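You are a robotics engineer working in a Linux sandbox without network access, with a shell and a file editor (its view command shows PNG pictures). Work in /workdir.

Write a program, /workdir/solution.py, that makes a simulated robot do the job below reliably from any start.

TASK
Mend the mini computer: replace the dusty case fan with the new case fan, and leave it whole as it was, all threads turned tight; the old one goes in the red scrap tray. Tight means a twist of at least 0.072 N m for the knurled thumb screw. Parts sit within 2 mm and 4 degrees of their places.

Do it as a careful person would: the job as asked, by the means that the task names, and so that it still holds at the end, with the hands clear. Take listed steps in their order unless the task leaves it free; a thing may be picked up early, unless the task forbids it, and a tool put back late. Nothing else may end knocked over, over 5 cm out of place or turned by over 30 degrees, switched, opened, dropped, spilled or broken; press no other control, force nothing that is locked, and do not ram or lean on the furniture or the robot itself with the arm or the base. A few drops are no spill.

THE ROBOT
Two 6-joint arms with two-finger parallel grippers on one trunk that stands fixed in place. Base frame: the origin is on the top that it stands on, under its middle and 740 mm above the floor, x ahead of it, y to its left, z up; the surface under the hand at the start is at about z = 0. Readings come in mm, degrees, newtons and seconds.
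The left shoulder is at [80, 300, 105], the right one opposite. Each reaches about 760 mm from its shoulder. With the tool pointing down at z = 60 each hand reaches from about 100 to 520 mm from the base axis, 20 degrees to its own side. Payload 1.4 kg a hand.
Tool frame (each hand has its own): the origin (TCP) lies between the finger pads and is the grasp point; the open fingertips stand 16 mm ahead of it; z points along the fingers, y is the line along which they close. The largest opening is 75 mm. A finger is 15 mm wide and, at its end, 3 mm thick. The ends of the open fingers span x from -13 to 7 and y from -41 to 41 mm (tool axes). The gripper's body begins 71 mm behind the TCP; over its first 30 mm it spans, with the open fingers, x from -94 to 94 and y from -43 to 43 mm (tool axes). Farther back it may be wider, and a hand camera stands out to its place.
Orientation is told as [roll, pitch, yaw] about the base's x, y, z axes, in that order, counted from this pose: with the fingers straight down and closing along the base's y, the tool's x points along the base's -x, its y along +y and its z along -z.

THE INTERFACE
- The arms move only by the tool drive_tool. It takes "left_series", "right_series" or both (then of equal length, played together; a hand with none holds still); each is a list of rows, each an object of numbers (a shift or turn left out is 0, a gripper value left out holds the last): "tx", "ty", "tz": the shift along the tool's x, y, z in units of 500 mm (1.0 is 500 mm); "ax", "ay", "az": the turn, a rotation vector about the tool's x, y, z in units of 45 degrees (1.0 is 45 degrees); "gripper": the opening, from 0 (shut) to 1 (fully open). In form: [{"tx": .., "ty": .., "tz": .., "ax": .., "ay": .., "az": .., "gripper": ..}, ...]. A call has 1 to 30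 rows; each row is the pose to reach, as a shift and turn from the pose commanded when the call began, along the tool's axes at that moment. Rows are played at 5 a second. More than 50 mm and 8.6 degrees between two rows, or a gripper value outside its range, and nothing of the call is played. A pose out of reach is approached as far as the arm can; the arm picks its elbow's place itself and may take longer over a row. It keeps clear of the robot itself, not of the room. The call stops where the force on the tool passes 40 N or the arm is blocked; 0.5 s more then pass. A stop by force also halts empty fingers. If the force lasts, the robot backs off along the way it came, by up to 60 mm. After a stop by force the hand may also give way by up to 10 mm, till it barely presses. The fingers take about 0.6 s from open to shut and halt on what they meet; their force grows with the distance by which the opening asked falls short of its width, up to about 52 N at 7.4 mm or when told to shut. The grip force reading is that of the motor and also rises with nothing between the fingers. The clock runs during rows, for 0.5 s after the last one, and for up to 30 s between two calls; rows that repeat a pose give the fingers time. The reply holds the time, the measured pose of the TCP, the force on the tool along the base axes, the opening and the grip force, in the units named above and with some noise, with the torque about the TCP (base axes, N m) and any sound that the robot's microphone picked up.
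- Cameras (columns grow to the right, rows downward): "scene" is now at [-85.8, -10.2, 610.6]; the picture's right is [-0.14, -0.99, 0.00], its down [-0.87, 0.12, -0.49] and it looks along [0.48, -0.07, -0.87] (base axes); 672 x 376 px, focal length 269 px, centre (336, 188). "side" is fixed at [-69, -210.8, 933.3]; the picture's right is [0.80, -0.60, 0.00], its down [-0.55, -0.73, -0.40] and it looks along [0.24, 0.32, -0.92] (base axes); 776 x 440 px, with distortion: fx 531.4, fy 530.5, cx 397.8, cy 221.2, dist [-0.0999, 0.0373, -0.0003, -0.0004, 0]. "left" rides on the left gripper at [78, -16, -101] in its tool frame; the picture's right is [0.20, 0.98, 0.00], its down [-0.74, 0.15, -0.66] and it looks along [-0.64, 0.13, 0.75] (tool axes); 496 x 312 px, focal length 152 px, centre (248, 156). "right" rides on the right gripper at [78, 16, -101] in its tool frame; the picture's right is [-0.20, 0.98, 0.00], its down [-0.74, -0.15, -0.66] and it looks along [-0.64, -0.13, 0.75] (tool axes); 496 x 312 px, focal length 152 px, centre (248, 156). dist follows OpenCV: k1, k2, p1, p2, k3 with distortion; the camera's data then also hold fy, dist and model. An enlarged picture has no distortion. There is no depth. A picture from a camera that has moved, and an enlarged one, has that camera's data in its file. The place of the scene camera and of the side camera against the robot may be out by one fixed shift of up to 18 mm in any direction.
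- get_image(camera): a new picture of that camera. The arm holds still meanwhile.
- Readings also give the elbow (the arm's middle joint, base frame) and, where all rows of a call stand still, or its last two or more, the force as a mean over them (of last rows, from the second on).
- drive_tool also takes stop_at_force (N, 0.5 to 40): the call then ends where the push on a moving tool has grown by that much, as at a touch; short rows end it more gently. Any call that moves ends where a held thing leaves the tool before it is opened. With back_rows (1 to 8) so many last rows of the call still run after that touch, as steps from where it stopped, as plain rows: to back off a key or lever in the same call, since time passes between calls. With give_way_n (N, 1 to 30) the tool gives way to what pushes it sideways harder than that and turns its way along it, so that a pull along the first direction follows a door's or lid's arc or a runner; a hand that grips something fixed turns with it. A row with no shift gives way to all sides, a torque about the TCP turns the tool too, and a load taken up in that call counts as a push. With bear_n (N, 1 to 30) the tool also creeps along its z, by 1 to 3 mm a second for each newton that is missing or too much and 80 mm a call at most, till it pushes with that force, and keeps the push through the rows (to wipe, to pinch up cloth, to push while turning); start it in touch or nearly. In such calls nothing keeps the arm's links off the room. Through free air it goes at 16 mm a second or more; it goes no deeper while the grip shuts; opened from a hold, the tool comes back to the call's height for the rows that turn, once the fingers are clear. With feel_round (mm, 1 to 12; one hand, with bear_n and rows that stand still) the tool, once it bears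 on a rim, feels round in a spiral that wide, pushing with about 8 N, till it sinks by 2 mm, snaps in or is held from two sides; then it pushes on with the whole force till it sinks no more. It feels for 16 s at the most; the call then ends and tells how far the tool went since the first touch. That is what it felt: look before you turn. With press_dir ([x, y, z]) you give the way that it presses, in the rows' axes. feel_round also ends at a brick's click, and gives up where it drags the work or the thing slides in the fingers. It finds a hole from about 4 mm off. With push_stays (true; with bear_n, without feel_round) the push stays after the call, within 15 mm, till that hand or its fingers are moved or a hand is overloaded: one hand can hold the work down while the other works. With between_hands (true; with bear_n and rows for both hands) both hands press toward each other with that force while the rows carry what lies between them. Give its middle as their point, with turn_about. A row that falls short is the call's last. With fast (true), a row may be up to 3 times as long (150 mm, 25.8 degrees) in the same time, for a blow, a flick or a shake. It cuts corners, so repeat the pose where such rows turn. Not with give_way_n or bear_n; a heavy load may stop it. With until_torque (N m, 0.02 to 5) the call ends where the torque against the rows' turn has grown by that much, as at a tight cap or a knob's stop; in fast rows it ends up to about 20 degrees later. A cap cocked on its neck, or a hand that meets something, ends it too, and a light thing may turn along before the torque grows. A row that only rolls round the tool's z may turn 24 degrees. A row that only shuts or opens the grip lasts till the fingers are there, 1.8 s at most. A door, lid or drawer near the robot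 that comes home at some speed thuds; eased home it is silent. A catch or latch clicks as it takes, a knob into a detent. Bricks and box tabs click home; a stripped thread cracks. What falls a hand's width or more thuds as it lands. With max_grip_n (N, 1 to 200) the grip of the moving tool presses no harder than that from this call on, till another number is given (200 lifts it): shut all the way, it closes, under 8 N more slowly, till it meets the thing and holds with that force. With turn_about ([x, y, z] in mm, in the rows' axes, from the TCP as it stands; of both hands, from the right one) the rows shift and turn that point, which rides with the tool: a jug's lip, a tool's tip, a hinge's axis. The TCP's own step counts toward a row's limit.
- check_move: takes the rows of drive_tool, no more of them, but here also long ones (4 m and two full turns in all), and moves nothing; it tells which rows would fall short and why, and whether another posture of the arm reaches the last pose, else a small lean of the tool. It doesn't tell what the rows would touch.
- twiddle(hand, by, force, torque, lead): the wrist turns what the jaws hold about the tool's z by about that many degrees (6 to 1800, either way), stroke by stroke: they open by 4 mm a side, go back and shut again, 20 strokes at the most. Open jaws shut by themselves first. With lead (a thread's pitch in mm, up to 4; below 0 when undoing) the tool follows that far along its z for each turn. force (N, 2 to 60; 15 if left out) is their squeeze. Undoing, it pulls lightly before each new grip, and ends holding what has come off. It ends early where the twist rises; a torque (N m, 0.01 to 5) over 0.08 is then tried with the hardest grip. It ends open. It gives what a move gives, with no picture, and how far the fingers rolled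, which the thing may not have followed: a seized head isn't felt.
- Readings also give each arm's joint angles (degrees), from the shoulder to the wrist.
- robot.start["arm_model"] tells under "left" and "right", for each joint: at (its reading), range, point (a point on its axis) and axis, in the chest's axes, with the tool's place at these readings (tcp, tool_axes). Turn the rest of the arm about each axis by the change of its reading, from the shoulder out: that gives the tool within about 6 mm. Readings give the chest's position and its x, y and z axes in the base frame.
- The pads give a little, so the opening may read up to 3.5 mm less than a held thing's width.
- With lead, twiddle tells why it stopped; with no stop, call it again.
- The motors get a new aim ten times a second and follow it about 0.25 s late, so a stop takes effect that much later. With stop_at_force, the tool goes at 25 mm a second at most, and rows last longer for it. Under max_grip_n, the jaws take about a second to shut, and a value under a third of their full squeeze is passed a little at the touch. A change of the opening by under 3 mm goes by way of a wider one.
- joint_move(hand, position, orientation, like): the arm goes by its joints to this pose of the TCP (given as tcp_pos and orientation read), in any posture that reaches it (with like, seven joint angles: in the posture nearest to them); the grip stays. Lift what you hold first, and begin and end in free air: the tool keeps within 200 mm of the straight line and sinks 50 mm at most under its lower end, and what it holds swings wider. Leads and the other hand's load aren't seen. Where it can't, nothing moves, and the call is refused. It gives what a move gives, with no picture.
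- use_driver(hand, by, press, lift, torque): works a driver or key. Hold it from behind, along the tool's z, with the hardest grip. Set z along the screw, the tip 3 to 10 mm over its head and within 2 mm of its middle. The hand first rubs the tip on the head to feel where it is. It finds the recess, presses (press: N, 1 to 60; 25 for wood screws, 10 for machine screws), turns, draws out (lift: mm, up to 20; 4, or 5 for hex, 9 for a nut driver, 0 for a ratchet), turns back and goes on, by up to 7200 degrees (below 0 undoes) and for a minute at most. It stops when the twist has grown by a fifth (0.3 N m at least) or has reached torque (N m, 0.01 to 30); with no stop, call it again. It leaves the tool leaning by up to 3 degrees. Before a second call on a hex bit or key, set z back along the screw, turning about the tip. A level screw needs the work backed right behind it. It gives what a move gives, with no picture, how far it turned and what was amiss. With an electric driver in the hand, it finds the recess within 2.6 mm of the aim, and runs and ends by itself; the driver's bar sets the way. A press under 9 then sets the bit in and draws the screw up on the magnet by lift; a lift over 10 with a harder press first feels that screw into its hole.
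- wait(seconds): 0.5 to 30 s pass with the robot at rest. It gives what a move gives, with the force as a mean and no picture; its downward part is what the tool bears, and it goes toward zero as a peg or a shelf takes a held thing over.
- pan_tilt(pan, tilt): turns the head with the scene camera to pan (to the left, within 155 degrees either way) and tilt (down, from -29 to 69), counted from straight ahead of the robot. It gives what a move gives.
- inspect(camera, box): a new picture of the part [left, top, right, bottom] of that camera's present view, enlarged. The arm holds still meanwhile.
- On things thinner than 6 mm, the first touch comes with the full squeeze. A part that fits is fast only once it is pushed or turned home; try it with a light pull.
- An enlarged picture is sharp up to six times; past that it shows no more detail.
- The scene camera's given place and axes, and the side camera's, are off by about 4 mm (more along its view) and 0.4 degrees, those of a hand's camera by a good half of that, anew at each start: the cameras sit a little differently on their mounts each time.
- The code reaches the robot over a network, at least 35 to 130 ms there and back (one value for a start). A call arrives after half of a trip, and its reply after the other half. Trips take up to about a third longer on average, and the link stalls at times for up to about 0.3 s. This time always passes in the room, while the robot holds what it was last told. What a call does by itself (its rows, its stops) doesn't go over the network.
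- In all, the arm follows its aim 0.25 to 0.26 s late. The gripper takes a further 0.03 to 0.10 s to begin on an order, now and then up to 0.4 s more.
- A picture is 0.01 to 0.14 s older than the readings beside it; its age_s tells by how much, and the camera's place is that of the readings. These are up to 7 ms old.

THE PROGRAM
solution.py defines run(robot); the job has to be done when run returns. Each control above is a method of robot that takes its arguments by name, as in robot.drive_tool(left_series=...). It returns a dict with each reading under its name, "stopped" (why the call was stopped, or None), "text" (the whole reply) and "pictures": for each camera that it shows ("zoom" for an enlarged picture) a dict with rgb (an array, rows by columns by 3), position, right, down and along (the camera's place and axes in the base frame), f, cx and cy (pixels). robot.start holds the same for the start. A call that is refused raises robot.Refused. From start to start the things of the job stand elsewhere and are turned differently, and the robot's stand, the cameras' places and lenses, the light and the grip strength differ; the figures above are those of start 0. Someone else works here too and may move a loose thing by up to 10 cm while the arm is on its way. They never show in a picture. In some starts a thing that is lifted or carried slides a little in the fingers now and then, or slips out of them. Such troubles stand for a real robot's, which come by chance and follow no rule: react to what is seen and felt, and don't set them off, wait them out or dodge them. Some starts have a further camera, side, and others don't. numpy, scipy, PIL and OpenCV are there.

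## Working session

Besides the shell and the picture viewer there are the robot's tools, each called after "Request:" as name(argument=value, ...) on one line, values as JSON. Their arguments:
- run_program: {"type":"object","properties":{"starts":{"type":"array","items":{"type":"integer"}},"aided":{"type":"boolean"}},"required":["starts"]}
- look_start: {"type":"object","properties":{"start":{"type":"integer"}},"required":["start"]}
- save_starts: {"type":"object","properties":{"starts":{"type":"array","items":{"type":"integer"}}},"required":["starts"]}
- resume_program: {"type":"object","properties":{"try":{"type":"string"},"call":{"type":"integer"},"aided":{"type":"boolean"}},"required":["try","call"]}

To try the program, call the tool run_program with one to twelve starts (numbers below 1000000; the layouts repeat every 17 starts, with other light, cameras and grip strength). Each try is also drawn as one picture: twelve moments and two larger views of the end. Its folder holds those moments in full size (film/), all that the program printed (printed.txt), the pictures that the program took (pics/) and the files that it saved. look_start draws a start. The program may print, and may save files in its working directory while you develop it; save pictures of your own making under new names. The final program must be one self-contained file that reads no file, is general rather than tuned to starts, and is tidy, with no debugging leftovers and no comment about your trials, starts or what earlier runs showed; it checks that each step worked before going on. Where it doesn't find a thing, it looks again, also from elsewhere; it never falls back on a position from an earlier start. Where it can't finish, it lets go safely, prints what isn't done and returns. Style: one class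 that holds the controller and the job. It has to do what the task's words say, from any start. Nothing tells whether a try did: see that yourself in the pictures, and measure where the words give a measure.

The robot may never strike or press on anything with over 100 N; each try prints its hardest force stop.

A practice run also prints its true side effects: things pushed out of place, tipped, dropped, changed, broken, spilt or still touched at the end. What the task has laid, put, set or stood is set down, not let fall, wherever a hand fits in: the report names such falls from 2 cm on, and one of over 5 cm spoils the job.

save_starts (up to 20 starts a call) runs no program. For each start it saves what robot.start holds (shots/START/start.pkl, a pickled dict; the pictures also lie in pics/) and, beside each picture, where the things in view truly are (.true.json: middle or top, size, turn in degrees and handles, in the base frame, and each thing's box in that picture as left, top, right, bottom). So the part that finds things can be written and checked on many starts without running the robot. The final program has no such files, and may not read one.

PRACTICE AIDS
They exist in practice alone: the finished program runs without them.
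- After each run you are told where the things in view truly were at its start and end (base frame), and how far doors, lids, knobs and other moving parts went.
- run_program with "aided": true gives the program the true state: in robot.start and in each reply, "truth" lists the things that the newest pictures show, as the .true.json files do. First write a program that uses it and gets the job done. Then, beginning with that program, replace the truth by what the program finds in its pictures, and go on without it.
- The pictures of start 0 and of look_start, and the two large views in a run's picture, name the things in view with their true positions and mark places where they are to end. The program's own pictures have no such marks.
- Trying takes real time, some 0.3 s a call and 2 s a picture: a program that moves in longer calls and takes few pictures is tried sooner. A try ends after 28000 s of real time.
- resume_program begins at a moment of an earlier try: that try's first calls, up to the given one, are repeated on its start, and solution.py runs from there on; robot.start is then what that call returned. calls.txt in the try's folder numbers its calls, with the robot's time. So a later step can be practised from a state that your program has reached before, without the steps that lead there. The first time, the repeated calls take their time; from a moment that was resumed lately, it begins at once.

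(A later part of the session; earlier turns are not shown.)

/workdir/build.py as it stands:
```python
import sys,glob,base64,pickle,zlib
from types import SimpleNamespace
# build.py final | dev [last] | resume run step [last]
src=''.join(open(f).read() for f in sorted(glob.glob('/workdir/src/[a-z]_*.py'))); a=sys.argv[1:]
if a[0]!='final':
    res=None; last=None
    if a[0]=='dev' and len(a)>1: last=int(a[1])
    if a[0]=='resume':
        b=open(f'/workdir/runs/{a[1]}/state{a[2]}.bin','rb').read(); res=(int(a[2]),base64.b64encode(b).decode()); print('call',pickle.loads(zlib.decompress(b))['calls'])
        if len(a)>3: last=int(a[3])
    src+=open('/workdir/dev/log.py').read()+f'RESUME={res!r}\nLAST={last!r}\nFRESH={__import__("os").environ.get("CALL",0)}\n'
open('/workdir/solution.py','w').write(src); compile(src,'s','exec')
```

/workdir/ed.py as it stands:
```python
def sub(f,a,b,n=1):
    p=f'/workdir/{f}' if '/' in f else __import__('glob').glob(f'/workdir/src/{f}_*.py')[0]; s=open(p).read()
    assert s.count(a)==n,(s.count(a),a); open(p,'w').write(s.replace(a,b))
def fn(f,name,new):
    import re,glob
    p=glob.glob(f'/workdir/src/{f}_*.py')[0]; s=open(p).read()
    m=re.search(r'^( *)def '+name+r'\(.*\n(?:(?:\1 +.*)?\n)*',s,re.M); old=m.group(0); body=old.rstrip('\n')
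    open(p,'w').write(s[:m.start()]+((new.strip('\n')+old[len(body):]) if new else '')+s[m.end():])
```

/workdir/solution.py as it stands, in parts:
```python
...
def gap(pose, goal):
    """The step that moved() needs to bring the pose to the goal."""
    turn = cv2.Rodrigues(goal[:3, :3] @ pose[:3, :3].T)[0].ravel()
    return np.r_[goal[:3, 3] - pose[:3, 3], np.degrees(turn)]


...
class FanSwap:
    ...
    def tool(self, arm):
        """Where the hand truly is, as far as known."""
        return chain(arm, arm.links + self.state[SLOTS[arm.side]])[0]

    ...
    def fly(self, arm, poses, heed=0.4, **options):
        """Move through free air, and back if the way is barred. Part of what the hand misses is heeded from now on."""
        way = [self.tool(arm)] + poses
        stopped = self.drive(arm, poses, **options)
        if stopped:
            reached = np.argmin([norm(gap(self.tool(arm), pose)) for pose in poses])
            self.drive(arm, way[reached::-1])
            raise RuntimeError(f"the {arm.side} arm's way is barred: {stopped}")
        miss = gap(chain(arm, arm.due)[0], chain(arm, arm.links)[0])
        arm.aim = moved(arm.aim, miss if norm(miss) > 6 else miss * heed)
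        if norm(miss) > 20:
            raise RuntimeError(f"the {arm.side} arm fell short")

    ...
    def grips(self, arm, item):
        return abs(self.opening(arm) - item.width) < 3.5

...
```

```bash
cd /workdir && V=1 ./L 052_start75/ | grep -v -E "\. check| fit |learn" | head -60 | cut -c1-180; for s in 58 79 93 89 81 77 85 86 91; do echo == $s; ./L 050_start$s/ | grep -E "plan ->|RAISED|MOVED" | cut -c1-170; done
```

```text
2525 0 BUILD_IN new fan 
2525 0 SURVEY 
2530 0 SEARCH new fan 
2534 0 misfit -> [183.83,20.44]
2561 0 HOLDS r y-0 t0:21.8; r y90 t0:18.0;
2567 0 plan -> [right,(0.0,0.0,19.5 y90.0 t0.0),(225.8,148.8,20.7 y92.8 t0.2)] from (56.0,80.8,1.2 y1.1 t0.8) strain 16.0 5.1
2567 0 PICK right new fan (0.0,0.0,19.5 y90.0 t0.0) 
2568 1193 . r 2 [33.0,-622.3,186.3] F [-1.1,0.1,0.7] Tz -0.05 o 60.8 
2569 1199 . r 30 [279.4,-249.5,187.2] F [-3.2,-2.1,-3.1] Tz 0.07 o 60.8 
2570 1206 . r 30 [76.5,72.5,107.2] F [-1.9,-8.4,-3.3] Tz -0.06 o 60.8 
2571 1207 . r 2 [76.6,72.5,107.2] F [-1.0,-8.5,-1.4] Tz -0.02 o 60.8 
2573 1212 . r 10 {'stop_at_force': 28} [83.1,77.4,39.2] F [-0.8,-0.3,3.3] Tz -0.04 o 60.8 
2573 1212 glide miss [0.8 2.1 -0.1 0.2 -0.2 -0.1]
2575 1214 . r 5 {'stop_at_force': 28} [78.8,76.5,40.2] F [0.4,1.8,-0.6] Tz -0.05 o 60.8 
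2575 1214 glide miss [0.6 1.3 -0.1 0.2 -0.2 -0.1]
2577 1216 . r 4 {'stop_at_force': 22} [78.1,77.1,33.7] F [0.4,-0.9,2.5] Tz -0.07 o 60.8 
2578 1217 . r 4 {'stop_at_force': 22} [79.7,77.4,28.4] F [-0.6,-8.6,-0.5] Tz -0.05 o 60.8 
2579 1218 . r 3 {'stop_at_force': 22} [80.1,75.1,25.4] F [-0.7,0.9,-0.8] Tz -0.02 o 60.8 
2579 1218 feel miss [0.6 -0. -0.5 -0.3 -0. -0.]
2580 1220 . r 2 {'max_grip_n': 25} [80.0,75.3,25.5] F [-0.1,0.4,0.1] Tz -0.03 o 49.1 
2581 1221 . r 4 {'stop_at_force': 22} [80.1,76.5,31.2] F [-0.3,-1.3,-2.6] Tz -0.01 o 49.1 
2582 1223 . r 4 {'stop_at_force': 22} [80.0,75.3,36.0] F [0.2,0.9,-3.9] Tz 0.0 o 49.1 
2583 1224 . r 4 {'stop_at_force': 22} [79.8,76.2,42.2] F [-0.1,-0.1,-2.1] Tz 0.05 o 49.1 
2584 1226 . r 3 {'stop_at_force': 22} [80.1,75.9,46.6] F [-0.2,1.0,-3.3] Tz 0.05 o 49.1 
2584 1226 feel miss [-0. 1.1 -0.7 -0. -0. 0.]
2585 1226 TRUTH new[71,82,26]y88; duct[133,38,5]y178; lid[325,334,11]y-92; screw[265,280,13]y87t21; compu[265,130,29]y-90; tray[240,-70,15]y-90
2586 1232 . r 25 [249.0,133.4,89.6] F [-3.0,-6.5,-1.8] Tz -0.08 o 49.1 
2586 1232 INSERT right 
2589 1234 . r 6 [249.5,139.5,69.7] F [0.0,-0.3,1.7] Tz -0.07 o 49.1 
2589 1234 glide miss [0.6 1.3 2.2 0.6 -0.3 0.1]
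2592 1236 . r 5 [247.6,139.5,61.3] F [0.0,-0.1,1.4] Tz 0.05 o 49.1 
2592 1236 glide miss [0.8 1.6 -1.3 -0. 0. 0.1]
2595 1239 . r 5 [246.5,138.3,61.1] F [4.6,9.9,0.8] Tz 0.07 o 49.1 
2595 1239 glide miss [-0.5 -0.4 -2.3 -0.2 0.2 -0.2]
2598 1241 . r 5 [246.9,138.0,61.7] F [1.6,2.9,-2.0] Tz 0.04 o 49.1 
2598 1241 glide miss [-0.3 -0.6 -2.2 -0.4 -0.1 -0.]
2601 1243 . r 4 {'stop_at_force': 22} [246.7,138.5,56.8] F [2.5,4.7,0.4] Tz 0.05 o 49.1 
2602 1244 . r 4 {'stop_at_force': 22} [249.2,137.5,50.8] F [2.9,9.6,0.8] Tz -0.05 o 49.1 
2603 1246 . r 4 {'stop_at_force': 22} [248.4,138.0,46.6] F [-0.1,-0.3,-0.2] Tz -0.03 o 49.1 
2604 1247 . r 3 {'stop_at_force': 22} [248.4,138.6,44.7] F [-0.6,1.2,2.4] Tz -0.01 o 49.1 
2604 1247 feel HELD [0. 0.6 5.8 0. -0. -0.]
2606 1247 misfit -> [0.57,3.27]
2606 1247 LET_GO right 
2607 1249 . r 5 [248.3,138.7,49.7] F [-4.1,-10.0,-2.1] Tz 0.0 o 49.1 
2607 1249 BIGMISS [0.13 0.38 4.54 0.08 -0.03 -0.] joints [-0. 0.04 -1.1 0.98 -0. 0.] [71.48 46.92 55.5 78.81 89.2 -111.58]
2608 1251 . r 2 [247.8,138.9,46.8] F [3.6,9.6,1.4] Tz -0.04 o 59.3 
2609 1253 . r 9 [246.4,137.3,97.8] F [-0.9,-3.4,-3.4] Tz -0.06 o 59.3 
2609 1253 glide miss [-0.3 -1.1 1.1 3. -1.2 0.1]
2609 1253 TRUTH new[243,142,25]y-179; duct[133,38,5]y178; lid[325,334,11]y-92; screw[265,280,13]y87t21; dusty[240,-71,9]y-90; compu[265,130,29]y-90; tray[240,-70,15]y-90
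2611 1253 misfit -> [0.60,1.58]
2611 1253 TRUTH new[243,142,25]y-179; lid[325,334,11]y-92; screw[265,280,13]y87t21; compu[265,130,29]y-90; tray[240,-70,15]y-90
2611 1253 END
2611 1253 TRUTH new[243,142,25]y-179; lid[325,334,11]y-92; screw[265,280,13]y87t21; compu[265,130,29]y-90; tray[240,-70,15]y-90
== 58
 193 442 plan -> [left,(0.0,0.0,28.0 y-0.0 t0.0),(296.0,328.0,0.0 y-0.0 t0.0)] from (250.7,137.3,51.9 y2.2 t0.0) strain 0.0 0.0
 276 500 plan -> [left,(0.0,0.0,22.5 y-90.0 t0.0),(424.0,392.0,0.0 y-0.0 t0.0)] from (236.9,136.5,42.6 y2.6 t0.5) strain 0.0 0.9
 335 564 plan -> [left,(0.0,0.0,19.5 y-0.0 t0.0),(120.0,40.0,0.0 y-90.0 t0.0)] from (256.3,149.0,30.5 y2.2 t0.1) strain 0.0 2.4
 400 630 plan -> [left,(0.0,0.0,19.5 y-0.0 t0.0),(227.2,-63.1,4.0 y1.9 t0.0)] from (226.2,147.4,20.2 y2.2 t0.2) strain 0.1 0.7
 497 701 plan -> [left,(0.0,0.0,19.5 y180.0 t0.0),(225.8,147.8,20.6 y92.3 t0.2)] from (7.8,135.0,-0.3 y-36.1 t1.0) strain 8.1 0.1
 588 796 plan -> [left,(0.0,0.0,19.5 y-0.0 t0.0),(255.9,149.0,30.5 y2.3 t0.2)] from (118.6,40.9,2.4 y-90.2 t0.9) strain 2.5 0.0
 652 862 plan -> [left,(0.0,0.0,22.5 y90.0 t0.0),(236.1,136.5,42.9 y-177.7 t0.2)] from (428.3,394.0,-2.2 y0.1 t0.4) strain 0.2 0.0
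 726 936 plan -> [left,(0.0,0.0,28.0 y-0.0 t0.0),(248.3,136.9,52.3 y2.3 t0.2)] from (300.2,328.6,-2.0 y0.0 t0.1) strain 0.0 0.0
== 79
 227 516 plan -> [right,(0.0,0.0,28.0 y-0.0 t0.0),(280.0,-360.0,0.0 y-0.0 t0.0)] from (270.4,24.9,52.1 y-1.0 t0.1) strain 0.3 0.0
 284 586 plan -> [left,(0.0,0.0,22.5 y-90.0 t0.0),(264.0,200.0,0.0 y-0.0 t0.0)] from (258.8,25.9,41.8 y-0.8 t0.5) strain 0.1 0.1
 392 657 plan -> [right,(0.0,0.0,19.5 y-0.0 t0.0),(104.0,-104.0,0.0 y-0.0 t0.0)] from (277.1,37.1,32.7 y-0.9 t0.2) strain 0.6 1.5
 466 736 plan -> [right,(0.0,0.0,19.5 y-0.0 t0.0),(239.0,-172.4,4.0 y-1.3 t0.0)] from (249.0,37.7,19.1 y-0.9 t0.1) strain 0.4 0.0
 526 812 plan -> [left,(0.0,0.0,19.5 y-90.0 t0.0),(248.0,38.1,20.6 y89.0 t0.1)] from (143.7,54.2,-1.9 y-59.9 t0.6) strain 0.9 0.1
 590 898 plan -> [right,(0.0,0.0,19.5 y-0.0 t0.0),(278.7,37.3,30.5 y-1.0 t0.0)] from (105.3,-103.8,-0.9 y0.0 t0.8) strain 1.5 0.6
 659 978 plan -> [left,(0.0,0.0,22.5 y-90.0 t0.0),(258.9,26.6,42.9 y-1.0 t0.0)] from (269.6,204.7,-5.0 y0.5 t0.9) strain 0.1 0.1
 721 1046 plan -> [right,(0.0,0.0,28.0 y-0.0 t0.0),(271.4,26.1,52.1 y-1.0 t0.0)] from (287.6,-361.2,-2.3 y0.0 t0.3) strain 0.0 0.4
== 93
 187 427 plan -> [right,(0.0,0.0,28.0 y-0.0 t0.0),(264.0,-296.0,0.0 y-0.0 t0.0)] from (257.8,82.4,51.8 y0.5 t0.0) strain 2.1 0.1
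 252 503 plan -> [left,(0.0,0.0,22.5 y-90.0 t0.0),(248.0,216.0,0.0 y90.0 t0.0)] from (245.9,83.1,42.7 y1.2 t0.8) strain 0.1 0.1
 311 572 plan -> [left,(0.0,0.0,19.5 y-0.0 t0.0),(264.0,296.0,0.0 y-0.0 t0.0)] from (265.1,95.1,31.2 y0.7 t0.0) strain 0.0 0.1
 383 638 plan -> [right,(0.0,0.0,19.5 y-0.0 t0.0),(231.4,-116.3,4.0 y0.6 t0.0)] from (235.4,94.8,20.5 y0.7 t0.1) strain 2.2 0.0
 484 719 plan -> [left,(0.0,0.0,19.5 y-90.0 t0.0),(234.7,94.7,20.9 y90.9 t0.3)] from (106.3,15.3,-2.4 y44.7 t1.3) strain 6.2 0.1
 548 807 plan -> [left,(0.0,0.0,19.5 y-0.0 t0.0),(264.7,95.5,30.6 y0.9 t0.3)] from (269.2,294.7,-0.0 y0.1 t0.4) strain 0.0 0.0
 606 873 plan -> [left,(0.0,0.0,22.5 y-90.0 t0.0),(244.3,83.6,43.1 y0.9 t0.3)] from (251.9,215.2,-2.5 y90.1 t1.0) strain 0.1 0.1
 677 946 plan -> [right,(0.0,0.0,28.0 y-0.0 t0.0),(256.6,83.7,52.5 y0.9 t0.3)] from (268.2,-296.1,-1.4 y-0.1 t0.2) strain 0.0 2.2
== 89
 197 422 plan -> [right,(0.0,0.0,28.0 y-0.0 t0.0),(264.0,-344.0,0.0 y-0.0 t0.0)] from (266.9,31.6,51.9 y0.5 t0.1) strain 0.4 0.0
 212 458 RAISED set_aside RuntimeError("the right arm's way is barred: stopped in row 8 (right hand): the held thing left the tool; the commanded pose is now the measured
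 254 474 plan -> [right,(0.0,0.0,28.0 y90.0 t0.0),(264.0,-344.0,0.0 y-90.0 t0.0)] from (267.3,32.2,52.0 y0.6 t0.1) strain 0.7 0.0
 315 540 plan -> [left,(0.0,0.0,22.5 y-90.0 t0.0),(264.0,200.0,0.0 y-0.0 t0.0)] from (254.1,33.9,43.6 y-0.0 t0.4) strain 0.1 0.1
 390 603 plan -> [left,(0.0,0.0,19.5 y-0.0 t0.0),(344.0,280.0,0.0 y90.0 t0.0)] from (274.5,45.7,30.9 y-0.4 t0.1) strain 0.1 0.4
 459 664 plan -> [right,(0.0,0.0,19.5 y-0.0 t0.0),(242.5,-166.6,4.0 y0.4 t0.0)] from (244.6,46.2,19.8 y0.2 t0.2) strain 0.5 0.0
 525 733 plan -> [left,(0.0,0.0,19.5 y-0.0 t0.0),(243.7,46.0,20.4 y-0.4 t0.2)] from (74.5,107.2,-2.6 y-38.9 t1.0) strain 2.2 0.1
 598 812 plan -> [left,(0.0,0.0,19.5 y-0.0 t0.0),(274.0,45.8,30.3 y-0.4 t0.2)] from (347.6,280.6,0.9 y89.9 t0.1) strain 0.4 0.1
 660 874 plan -> [left,(0.0,0.0,22.5 y-90.0 t0.0),(253.7,34.1,42.8 y-0.4 t0.2)] from (268.5,204.2,-4.4 y0.6 t0.9) strain 0.1 0.1
 733 941 plan -> [right,(0.0,0.0,28.0 y-0.0 t0.0),(265.9,33.8,52.3 y-0.4 t0.2)] from (271.0,-345.5,-2.0 y-89.9 t0.2) strain 0.3 0.4
 751 990 RAISED build_in RuntimeError("the right arm's way is barred: stopped in row 18 (right hand): the held thing left the tool; the commanded pose is now the measured
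 792 1002 plan -> [right,(0.0,0.0,28.0 y90.0 t0.0),(265.9,33.9,52.2 y-0.4 t0.2)] from (279.8,-191.9,26.4 y-29.5 t4.0) strain 0.0 0.8
 849 1098 RAISED close_lid RuntimeError('the lid hangs aslant in the fingers')
 857 1101 plan -> [right,(0.2,3.1,31.5 y89.9 t12.3),(280.0,-328.0,0.0 y-90.0 t0.0)] from (269.1,40.2,75.0 y1.6 t11.9) strain 0.8 0.0
 901 1136 plan -> [right,(0.0,0.0,28.0 y-0.0 t0.0),(265.8,36.3,52.2 y-0.6 t0.2)] from (289.7,-330.6,-1.8 y-90.4 t0.2) strain 0.2 0.5
== 81
 196 435 plan -> [right,(0.0,0.0,28.0 y-0.0 t0.0),(296.0,-456.0,0.0 y-0.0 t0.0)] from (261.1,-71.1,52.0 y0.0 t0.0) strain 0.1 0.0
 254 496 plan -> [right,(0.0,0.0,22.5 y90.0 t0.0),(136.0,-104.0,0.0 y-0.0 t0.0)] from (249.5,-71.3,41.8 y-0.2 t0.7) strain 0.1 0.5
 318 557 plan -> [left,(0.0,0.0,19.5 y-0.0 t0.0),(264.0,72.0,0.0 y-0.0 t0.0)] from (269.0,-59.2,30.6 y0.1 t0.1) strain 1.2 0.1
 391 621 plan -> [right,(0.0,0.0,19.5 y-0.0 t0.0),(235.8,-270.5,4.0 y-0.0 t0.0)] from (239.9,-59.4,18.8 y0.1 t0.1) strain 0.1 0.3
 455 690 plan -> [left,(0.0,0.0,19.5 y-0.0 t0.0),(239.1,-59.5,19.6 y-0.0 t0.3)] from (104.5,88.8,-1.1 y-22.4 t0.4) strain 1.5 0.7
 536 771 plan -> [left,(0.0,0.0,19.5 y-0.0 t0.0),(268.2,-57.9,29.6 y0.1 t0.3)] from (261.6,73.4,-0.6 y0.1 t0.3) strain 0.1 1.1
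 594 834 plan -> [right,(0.0,0.0,22.5 y90.0 t0.0),(248.0,-69.7,42.2 y0.2 t0.3)] from (137.1,-104.4,-1.6 y0.4 t1.4) strain 0.4 0.1
 601 856 RAISED pick RuntimeError('the drive bridge is not where it was')
 636 871 plan -> [right,(0.0,0.0,22.5 y90.0 t0.0),(248.0,-69.7,42.2 y0.2 t0.3)] from (119.2,-46.4,-1.3 y0.3 t1.4) strain 2.2 0.1
 698 944 plan -> [right,(0.0,0.0,28.0 y-0.0 t0.0),(260.1,-69.6,51.9 y0.3 t0.3)] from (296.5,-455.2,-1.9 y-0.0 t0.1) strain 0.0 0.1
== 77
 205 444 plan -> [right,(0.0,0.0,28.0 y-0.0 t0.0),(264.0,-360.0,0.0 y-0.0 t0.0)] from (253.6,23.1,52.0 y-0.7 t0.1) strain 0.2 0.0
 263 518 plan -> [left,(0.0,0.0,22.5 y-90.0 t0.0),(296.0,264.0,0.0 y90.0 t0.0)] from (241.0,22.7,43.0 y-0.5 t0.4) strain 0.1 0.0
 330 586 plan -> [right,(0.0,0.0,19.5 y-0.0 t0.0),(120.0,-120.0,0.0 y90.0 t0.0)] from (260.9,34.2,31.4 y-0.7 t0.0) strain 0.4 0.6
 402 657 plan -> [right,(0.0,0.0,19.5 y-0.0 t0.0),(222.9,-175.4,4.0 y-1.2 t0.0)] from (231.7,35.2,19.7 y-0.6 t0.1) strain 0.3 0.1
 457 733 plan -> [left,(0.0,0.0,19.5 y90.0 t0.0),(231.1,34.8,20.3 y-90.7 t0.2)] from (196.6,152.7,-3.0 y-33.2 t0.1) strain 1.9 0.1
 512 809 plan -> [right,(0.0,0.0,19.5 y-0.0 t0.0),(261.4,34.5,30.2 y-0.8 t0.2)] from (120.6,-122.4,0.4 y89.8 t0.5) strain 0.6 0.4
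 570 881 plan -> [left,(0.0,0.0,22.5 y-90.0 t0.0),(241.3,23.2,42.8 y-0.7 t0.2)] from (292.9,266.7,-3.2 y89.9 t0.9) strain 0.0 0.1
 632 948 plan -> [right,(0.0,0.0,28.0 y-0.0 t0.0),(253.5,23.1,52.2 y-0.8 t0.2)] from (269.3,-360.8,-2.0 y-0.2 t0.2) strain 0.0 0.3
== 85
 192 433 plan -> [right,(0.0,0.0,28.0 y-0.0 t0.0),(264.0,-344.0,0.0 y-0.0 t0.0)] from (263.4,27.7,52.3 y-0.7 t0.0) strain 0.3 0.0
 252 506 plan -> [left,(0.0,0.0,22.5 y-90.0 t0.0),(280.0,200.0,0.0 y-0.0 t0.0)] from (250.4,27.2,43.4 y-0.3 t0.8) strain 0.1 0.1
 325 574 plan -> [left,(0.0,0.0,19.5 y-0.0 t0.0),(104.0,104.0,0.0 y-0.0 t0.0)] from (270.1,38.6,31.8 y-0.8 t0.2) strain 0.1 1.5
 397 645 plan -> [right,(0.0,0.0,19.5 y-0.0 t0.0),(232.6,-171.2,4.0 y-1.1 t0.0)] from (241.0,39.8,19.9 y-0.7 t0.1) strain 0.4 0.1
 451 722 plan -> [left,(0.0,0.0,19.5 y-0.0 t0.0),(240.5,39.4,20.5 y-0.8 t0.2)] from (182.9,213.3,-2.3 y-3.2 t0.1) strain 1.7 0.1
 514 800 plan -> [left,(0.0,0.0,19.5 y-0.0 t0.0),(270.7,39.1,30.4 y-0.8 t0.2)] from (102.4,104.7,0.0 y-0.2 t0.3) strain 1.6 0.1
 575 869 plan -> [left,(0.0,0.0,22.5 y-90.0 t0.0),(250.3,27.5,42.9 y-0.8 t0.2)] from (284.7,202.2,-3.4 y0.3 t0.4) strain 0.1 0.1
 636 934 plan -> [right,(0.0,0.0,28.0 y-0.0 t0.0),(262.6,27.1,52.4 y-0.9 t0.2)] from (267.8,-343.1,-1.6 y-0.2 t0.2) strain 0.0 0.3
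== 86
 204 437 plan -> [right,(0.0,0.0,28.0 y-0.0 t0.0),(264.0,-344.0,0.0 y-0.0 t0.0)] from (255.1,26.4,52.1 y-0.8 t0.0) strain 0.3 0.0
 267 506 plan -> [left,(0.0,0.0,22.5 y-90.0 t0.0),(280.0,200.0,0.0 y-0.0 t0.0)] from (243.2,26.7,42.3 y-0.8 t0.2) strain 0.1 0.1
 350 568 plan -> [right,(0.0,0.0,19.5 y-0.0 t0.0),(120.0,-120.0,0.0 y90.0 t0.0)] from (262.9,38.1,30.8 y-0.8 t0.1) strain 0.5 0.6
 418 634 plan -> [right,(0.0,0.0,19.5 y-0.0 t0.0),(224.4,-171.7,4.0 y-1.2 t0.0)] from (234.0,38.8,18.8 y-0.7 t0.1) strain 0.4 0.1
 488 709 plan -> [left,(0.0,0.0,19.5 y-90.0 t0.0),(232.8,38.8,20.4 y89.2 t0.2)] from (152.3,157.0,-1.9 y-39.2 t0.3) strain 1.9 0.1
 543 782 plan -> [right,(0.0,0.0,19.5 y-0.0 t0.0),(262.9,38.6,30.4 y-0.9 t0.2)] from (120.8,-118.4,-0.1 y89.9 t0.6) strain 0.6 0.5
 607 847 plan -> [left,(0.0,0.0,22.5 y-90.0 t0.0),(242.7,27.2,42.9 y-0.8 t0.2)] from (281.6,201.3,-3.5 y0.6 t0.7) strain 0.1 0.1
 680 917 plan -> [right,(0.0,0.0,28.0 y-0.0 t0.0),(255.0,26.9,52.3 y-0.9 t0.2)] from (266.5,-342.4,-2.0 y-0.0 t0.1) strain 0.0 0.3
== 91
 201 425 plan -> [right,(0.0,0.0,28.0 y-0.0 t0.0),(264.0,-392.0,0.0 y-0.0 t0.0)] from (254.5,-14.4,52.1 y0.2 t0.0) strain 0.1 0.0
 259 493 plan -> [right,(0.0,0.0,22.5 y90.0 t0.0),(120.0,-120.0,0.0 y-0.0 t0.0)] from (242.0,-14.1,43.6 y0.5 t0.4) strain 0.1 0.6
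 355 558 plan -> [right,(0.0,0.0,19.5 y-0.0 t0.0),(392.0,-392.0,0.0 y-90.0 t0.0)] from (262.2,-2.1,31.0 y0.2 t0.1) strain 0.1 0.1
 435 628 plan -> [right,(0.0,0.0,19.5 y-0.0 t0.0),(228.4,-212.6,4.0 y-0.1 t0.0)] from (232.7,-2.6,19.9 y0.1 t0.2) strain 0.2 0.2
 508 700 plan -> [left,(0.0,0.0,19.5 y-0.0 t0.0),(232.1,-2.1,20.3 y0.3 t0.2)] from (223.9,146.4,-2.4 y43.5 t0.1) strain 0.4 0.2
 583 778 plan -> [right,(0.0,0.0,19.5 y-0.0 t0.0),(262.2,-1.8,30.1 y0.3 t0.2)] from (392.5,-390.2,-0.5 y-90.4 t0.4) strain 0.1 0.1
 636 844 plan -> [right,(0.0,0.0,22.5 y90.0 t0.0),(242.2,-13.7,42.7 y0.3 t0.3)] from (122.7,-120.7,-2.1 y-0.5 t1.1) strain 0.6 0.1
 697 909 plan -> [right,(0.0,0.0,28.0 y-0.0 t0.0),(254.0,-14.0,52.1 y0.3 t0.2)] from (265.7,-391.4,-2.3 y0.0 t0.3) strain 0.0 0.1
```

```bash
cd /workdir && python - <<'EOF'
from ed import *
sub('e','''        if stopped:
            reached = np.argmin([norm(gap(self.tool(arm), pose)) for pose in poses])
''','''        if arm.held and not self.grips(arm, arm.held):
            raise RuntimeError(f"the {arm.held.name} has slipped out of the fingers")
        if stopped:
            reached = np.argmin([norm(gap(self.tool(arm), pose)) for pose in poses])
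''')
EOF
grep -h "left the tool" runs/0[45]*/log.txt | grep -v RAISED | sed -E 's/ +/ /g' | cut -c1-150
python build.py dev && python smoke.py 3 | tail -2; python build.py final; awk 'length>120' solution.py; python -m pyflakes solution.py 2>&1 | head; wc -l solution.py; cp -r src src_053; cp solution.py final_053.py; grep -n "#" solution.py | grep -v -- "-----" | sed -E 's/^([0-9]+):.*#/\1 #/'
```

```text
 344 834 . r 29 [303.8, -212.3, 107.1] F [-2.7, -1.9, -0.8] Tz 0.08 o 39.8 !! heard: thud stopped in row 18 (right hand): the held thing left the tool
 450 958 . l 15 [165.1, 72.2, 94.4] F [-1.4, 3.1, -1.7] Tz 0.07 o 0.3 !! stopped in row 10 (left hand): the held thing left the tool; the commanded po
 546 1071 . l 29 [289.4, 114.0, 91.8] F [-4.6, 3.9, -1.3] Tz -0.03 o 36.7 !! stopped in row 12 (left hand): the held thing left the tool; the commande
 968 1497 . l 30 [141.7, 84.9, 91.8] F [2.2, -4.4, 1.1] Tz 0.06 o 33.7 !! stopped in row 11 (left hand): the held thing left the tool; the commanded p
 250 555 . l 4 {'stop_at_force': 22} [214.5, -24.0, 78.8] F [-0.3, 0.5, -0.2] Tz 0.0 o 0.0 !! stopped in row 4 (left hand): the held thing left the to
 256 551 . l 18 [259.5, 167.5, 94.6] F [-3.0, 3.6, -1.7] Tz -0.06 o 10.0 !! stopped in row 12 (left hand): the held thing left the tool; the commanded
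 248 539 . l 15 [143.7, 88.4, 91.9] F [-2.3, 3.3, -1.5] Tz 0.06 o 0.0 !! stopped in row 12 (left hand): the held thing left the tool; the commanded po
 259 569 . l 14 [168.6, 88.3, 97.5] F [-1.5, 3.6, -1.8] Tz 0.04 o 6.6 !! stopped in row 9 (left hand): the held thing left the tool; the commanded pos
 213 465 . r 30 [243.1, -218.4, 106.7] F [-3.5, -0.7, -1.7] Tz 0.1 o 21.9 !! stopped in row 16 (right hand): the held thing left the tool; the command
 368 644 . r 4 {'stop_at_force': 22} [390.4, -446.0, 45.1] F [-0.8, 0.8, -1.1] Tz 0.01 o 36.5 !! stopped in row 4 (right hand): the held thing left th
 670 943 . r 30 [284.1, -165.4, 153.4] F [1.7, -0.1, 1.0] Tz -0.03 o 36.7 !! heard: thud stopped in row 28 (right hand): the held thing left the tool;
 607 819 . r 19 [161.8, -106.4, 89.6] F [2.8, 2.7, 1.1] Tz 0.04 o 36.7 !! stopped in row 10 (right hand): the held thing left the tool; the commanded 
 211 455 . r 30 [268.8, -44.9, 100.1] F [-4.2, -4.0, -1.1] Tz 0.04 o 22.2 !! stopped in row 8 (right hand): the held thing left the tool; the commande
 750 985 . r 30 [266.7, -185.8, 100.5] F [4.1, 2.1, 0.9] Tz 0.01 o 33.9 !! stopped in row 18 (right hand): the held thing left the tool; the commanded
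The thumb screw bears 0.00 N m.
Done.
python3.13: No module named pyflakes
1376 solution.py
89 # An edge point is a row of 12 numbers: its place, the direction along the edge (seen from above, the
90 # face lies to the left), the colour weights that are higher on the face than beside it, and a direction
91 # from which the camera has to look for the edge to show (zeros: from anywhere).
130 # Each thing has its origin in the middle of its underside. The case's x points away from its ports.
133 # the thumb screw's axis in the case and in the lid
134 # how far it rises till it is free, and how far in one turn
135 # how much higher it sits in the lid when it only hangs there
136 # how much lower than reckoned the soft arm carries the lid
137 # the height of the tray's floor
138 # N m: the 0.072 that is asked, and a margin for the reading's noise
180 # seen from low down, the fins hide the far edge
337 # the slope of a shadow does not count
363 # a wide search has to see more
421 # the readings list one joint that these arms lack
422 # how far each motor stays behind its aim
423 # how far each link stays behind its motor
424 # the joint that bends the wrist down
425 # the last joint in the tool frame
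426 # heights of the TCP: just over the computer, and over all that stands about
538 # shares of a model's edges found in the picture
539 # size of a square of the table's map
541 # the ways in which a thing may lie
567 # what shows where the computer is: its lid or its open case
568 # maps of the table, with the case hollow and with it full
569 # the holds tried in this step
570 # A Kalman filter over the arms' joint errors, the scene camera's error and the case's x, y and yaw.
864 # the leaflet behind the computer leans back
870 # the robot's foot plates
871 # the floor shows behind the robot
876 # the heat sink
1103 # the hole is where the screw stands now
1189 # once held, it will hide the case from the hand's camera
1295 # the screw may still hold it
```

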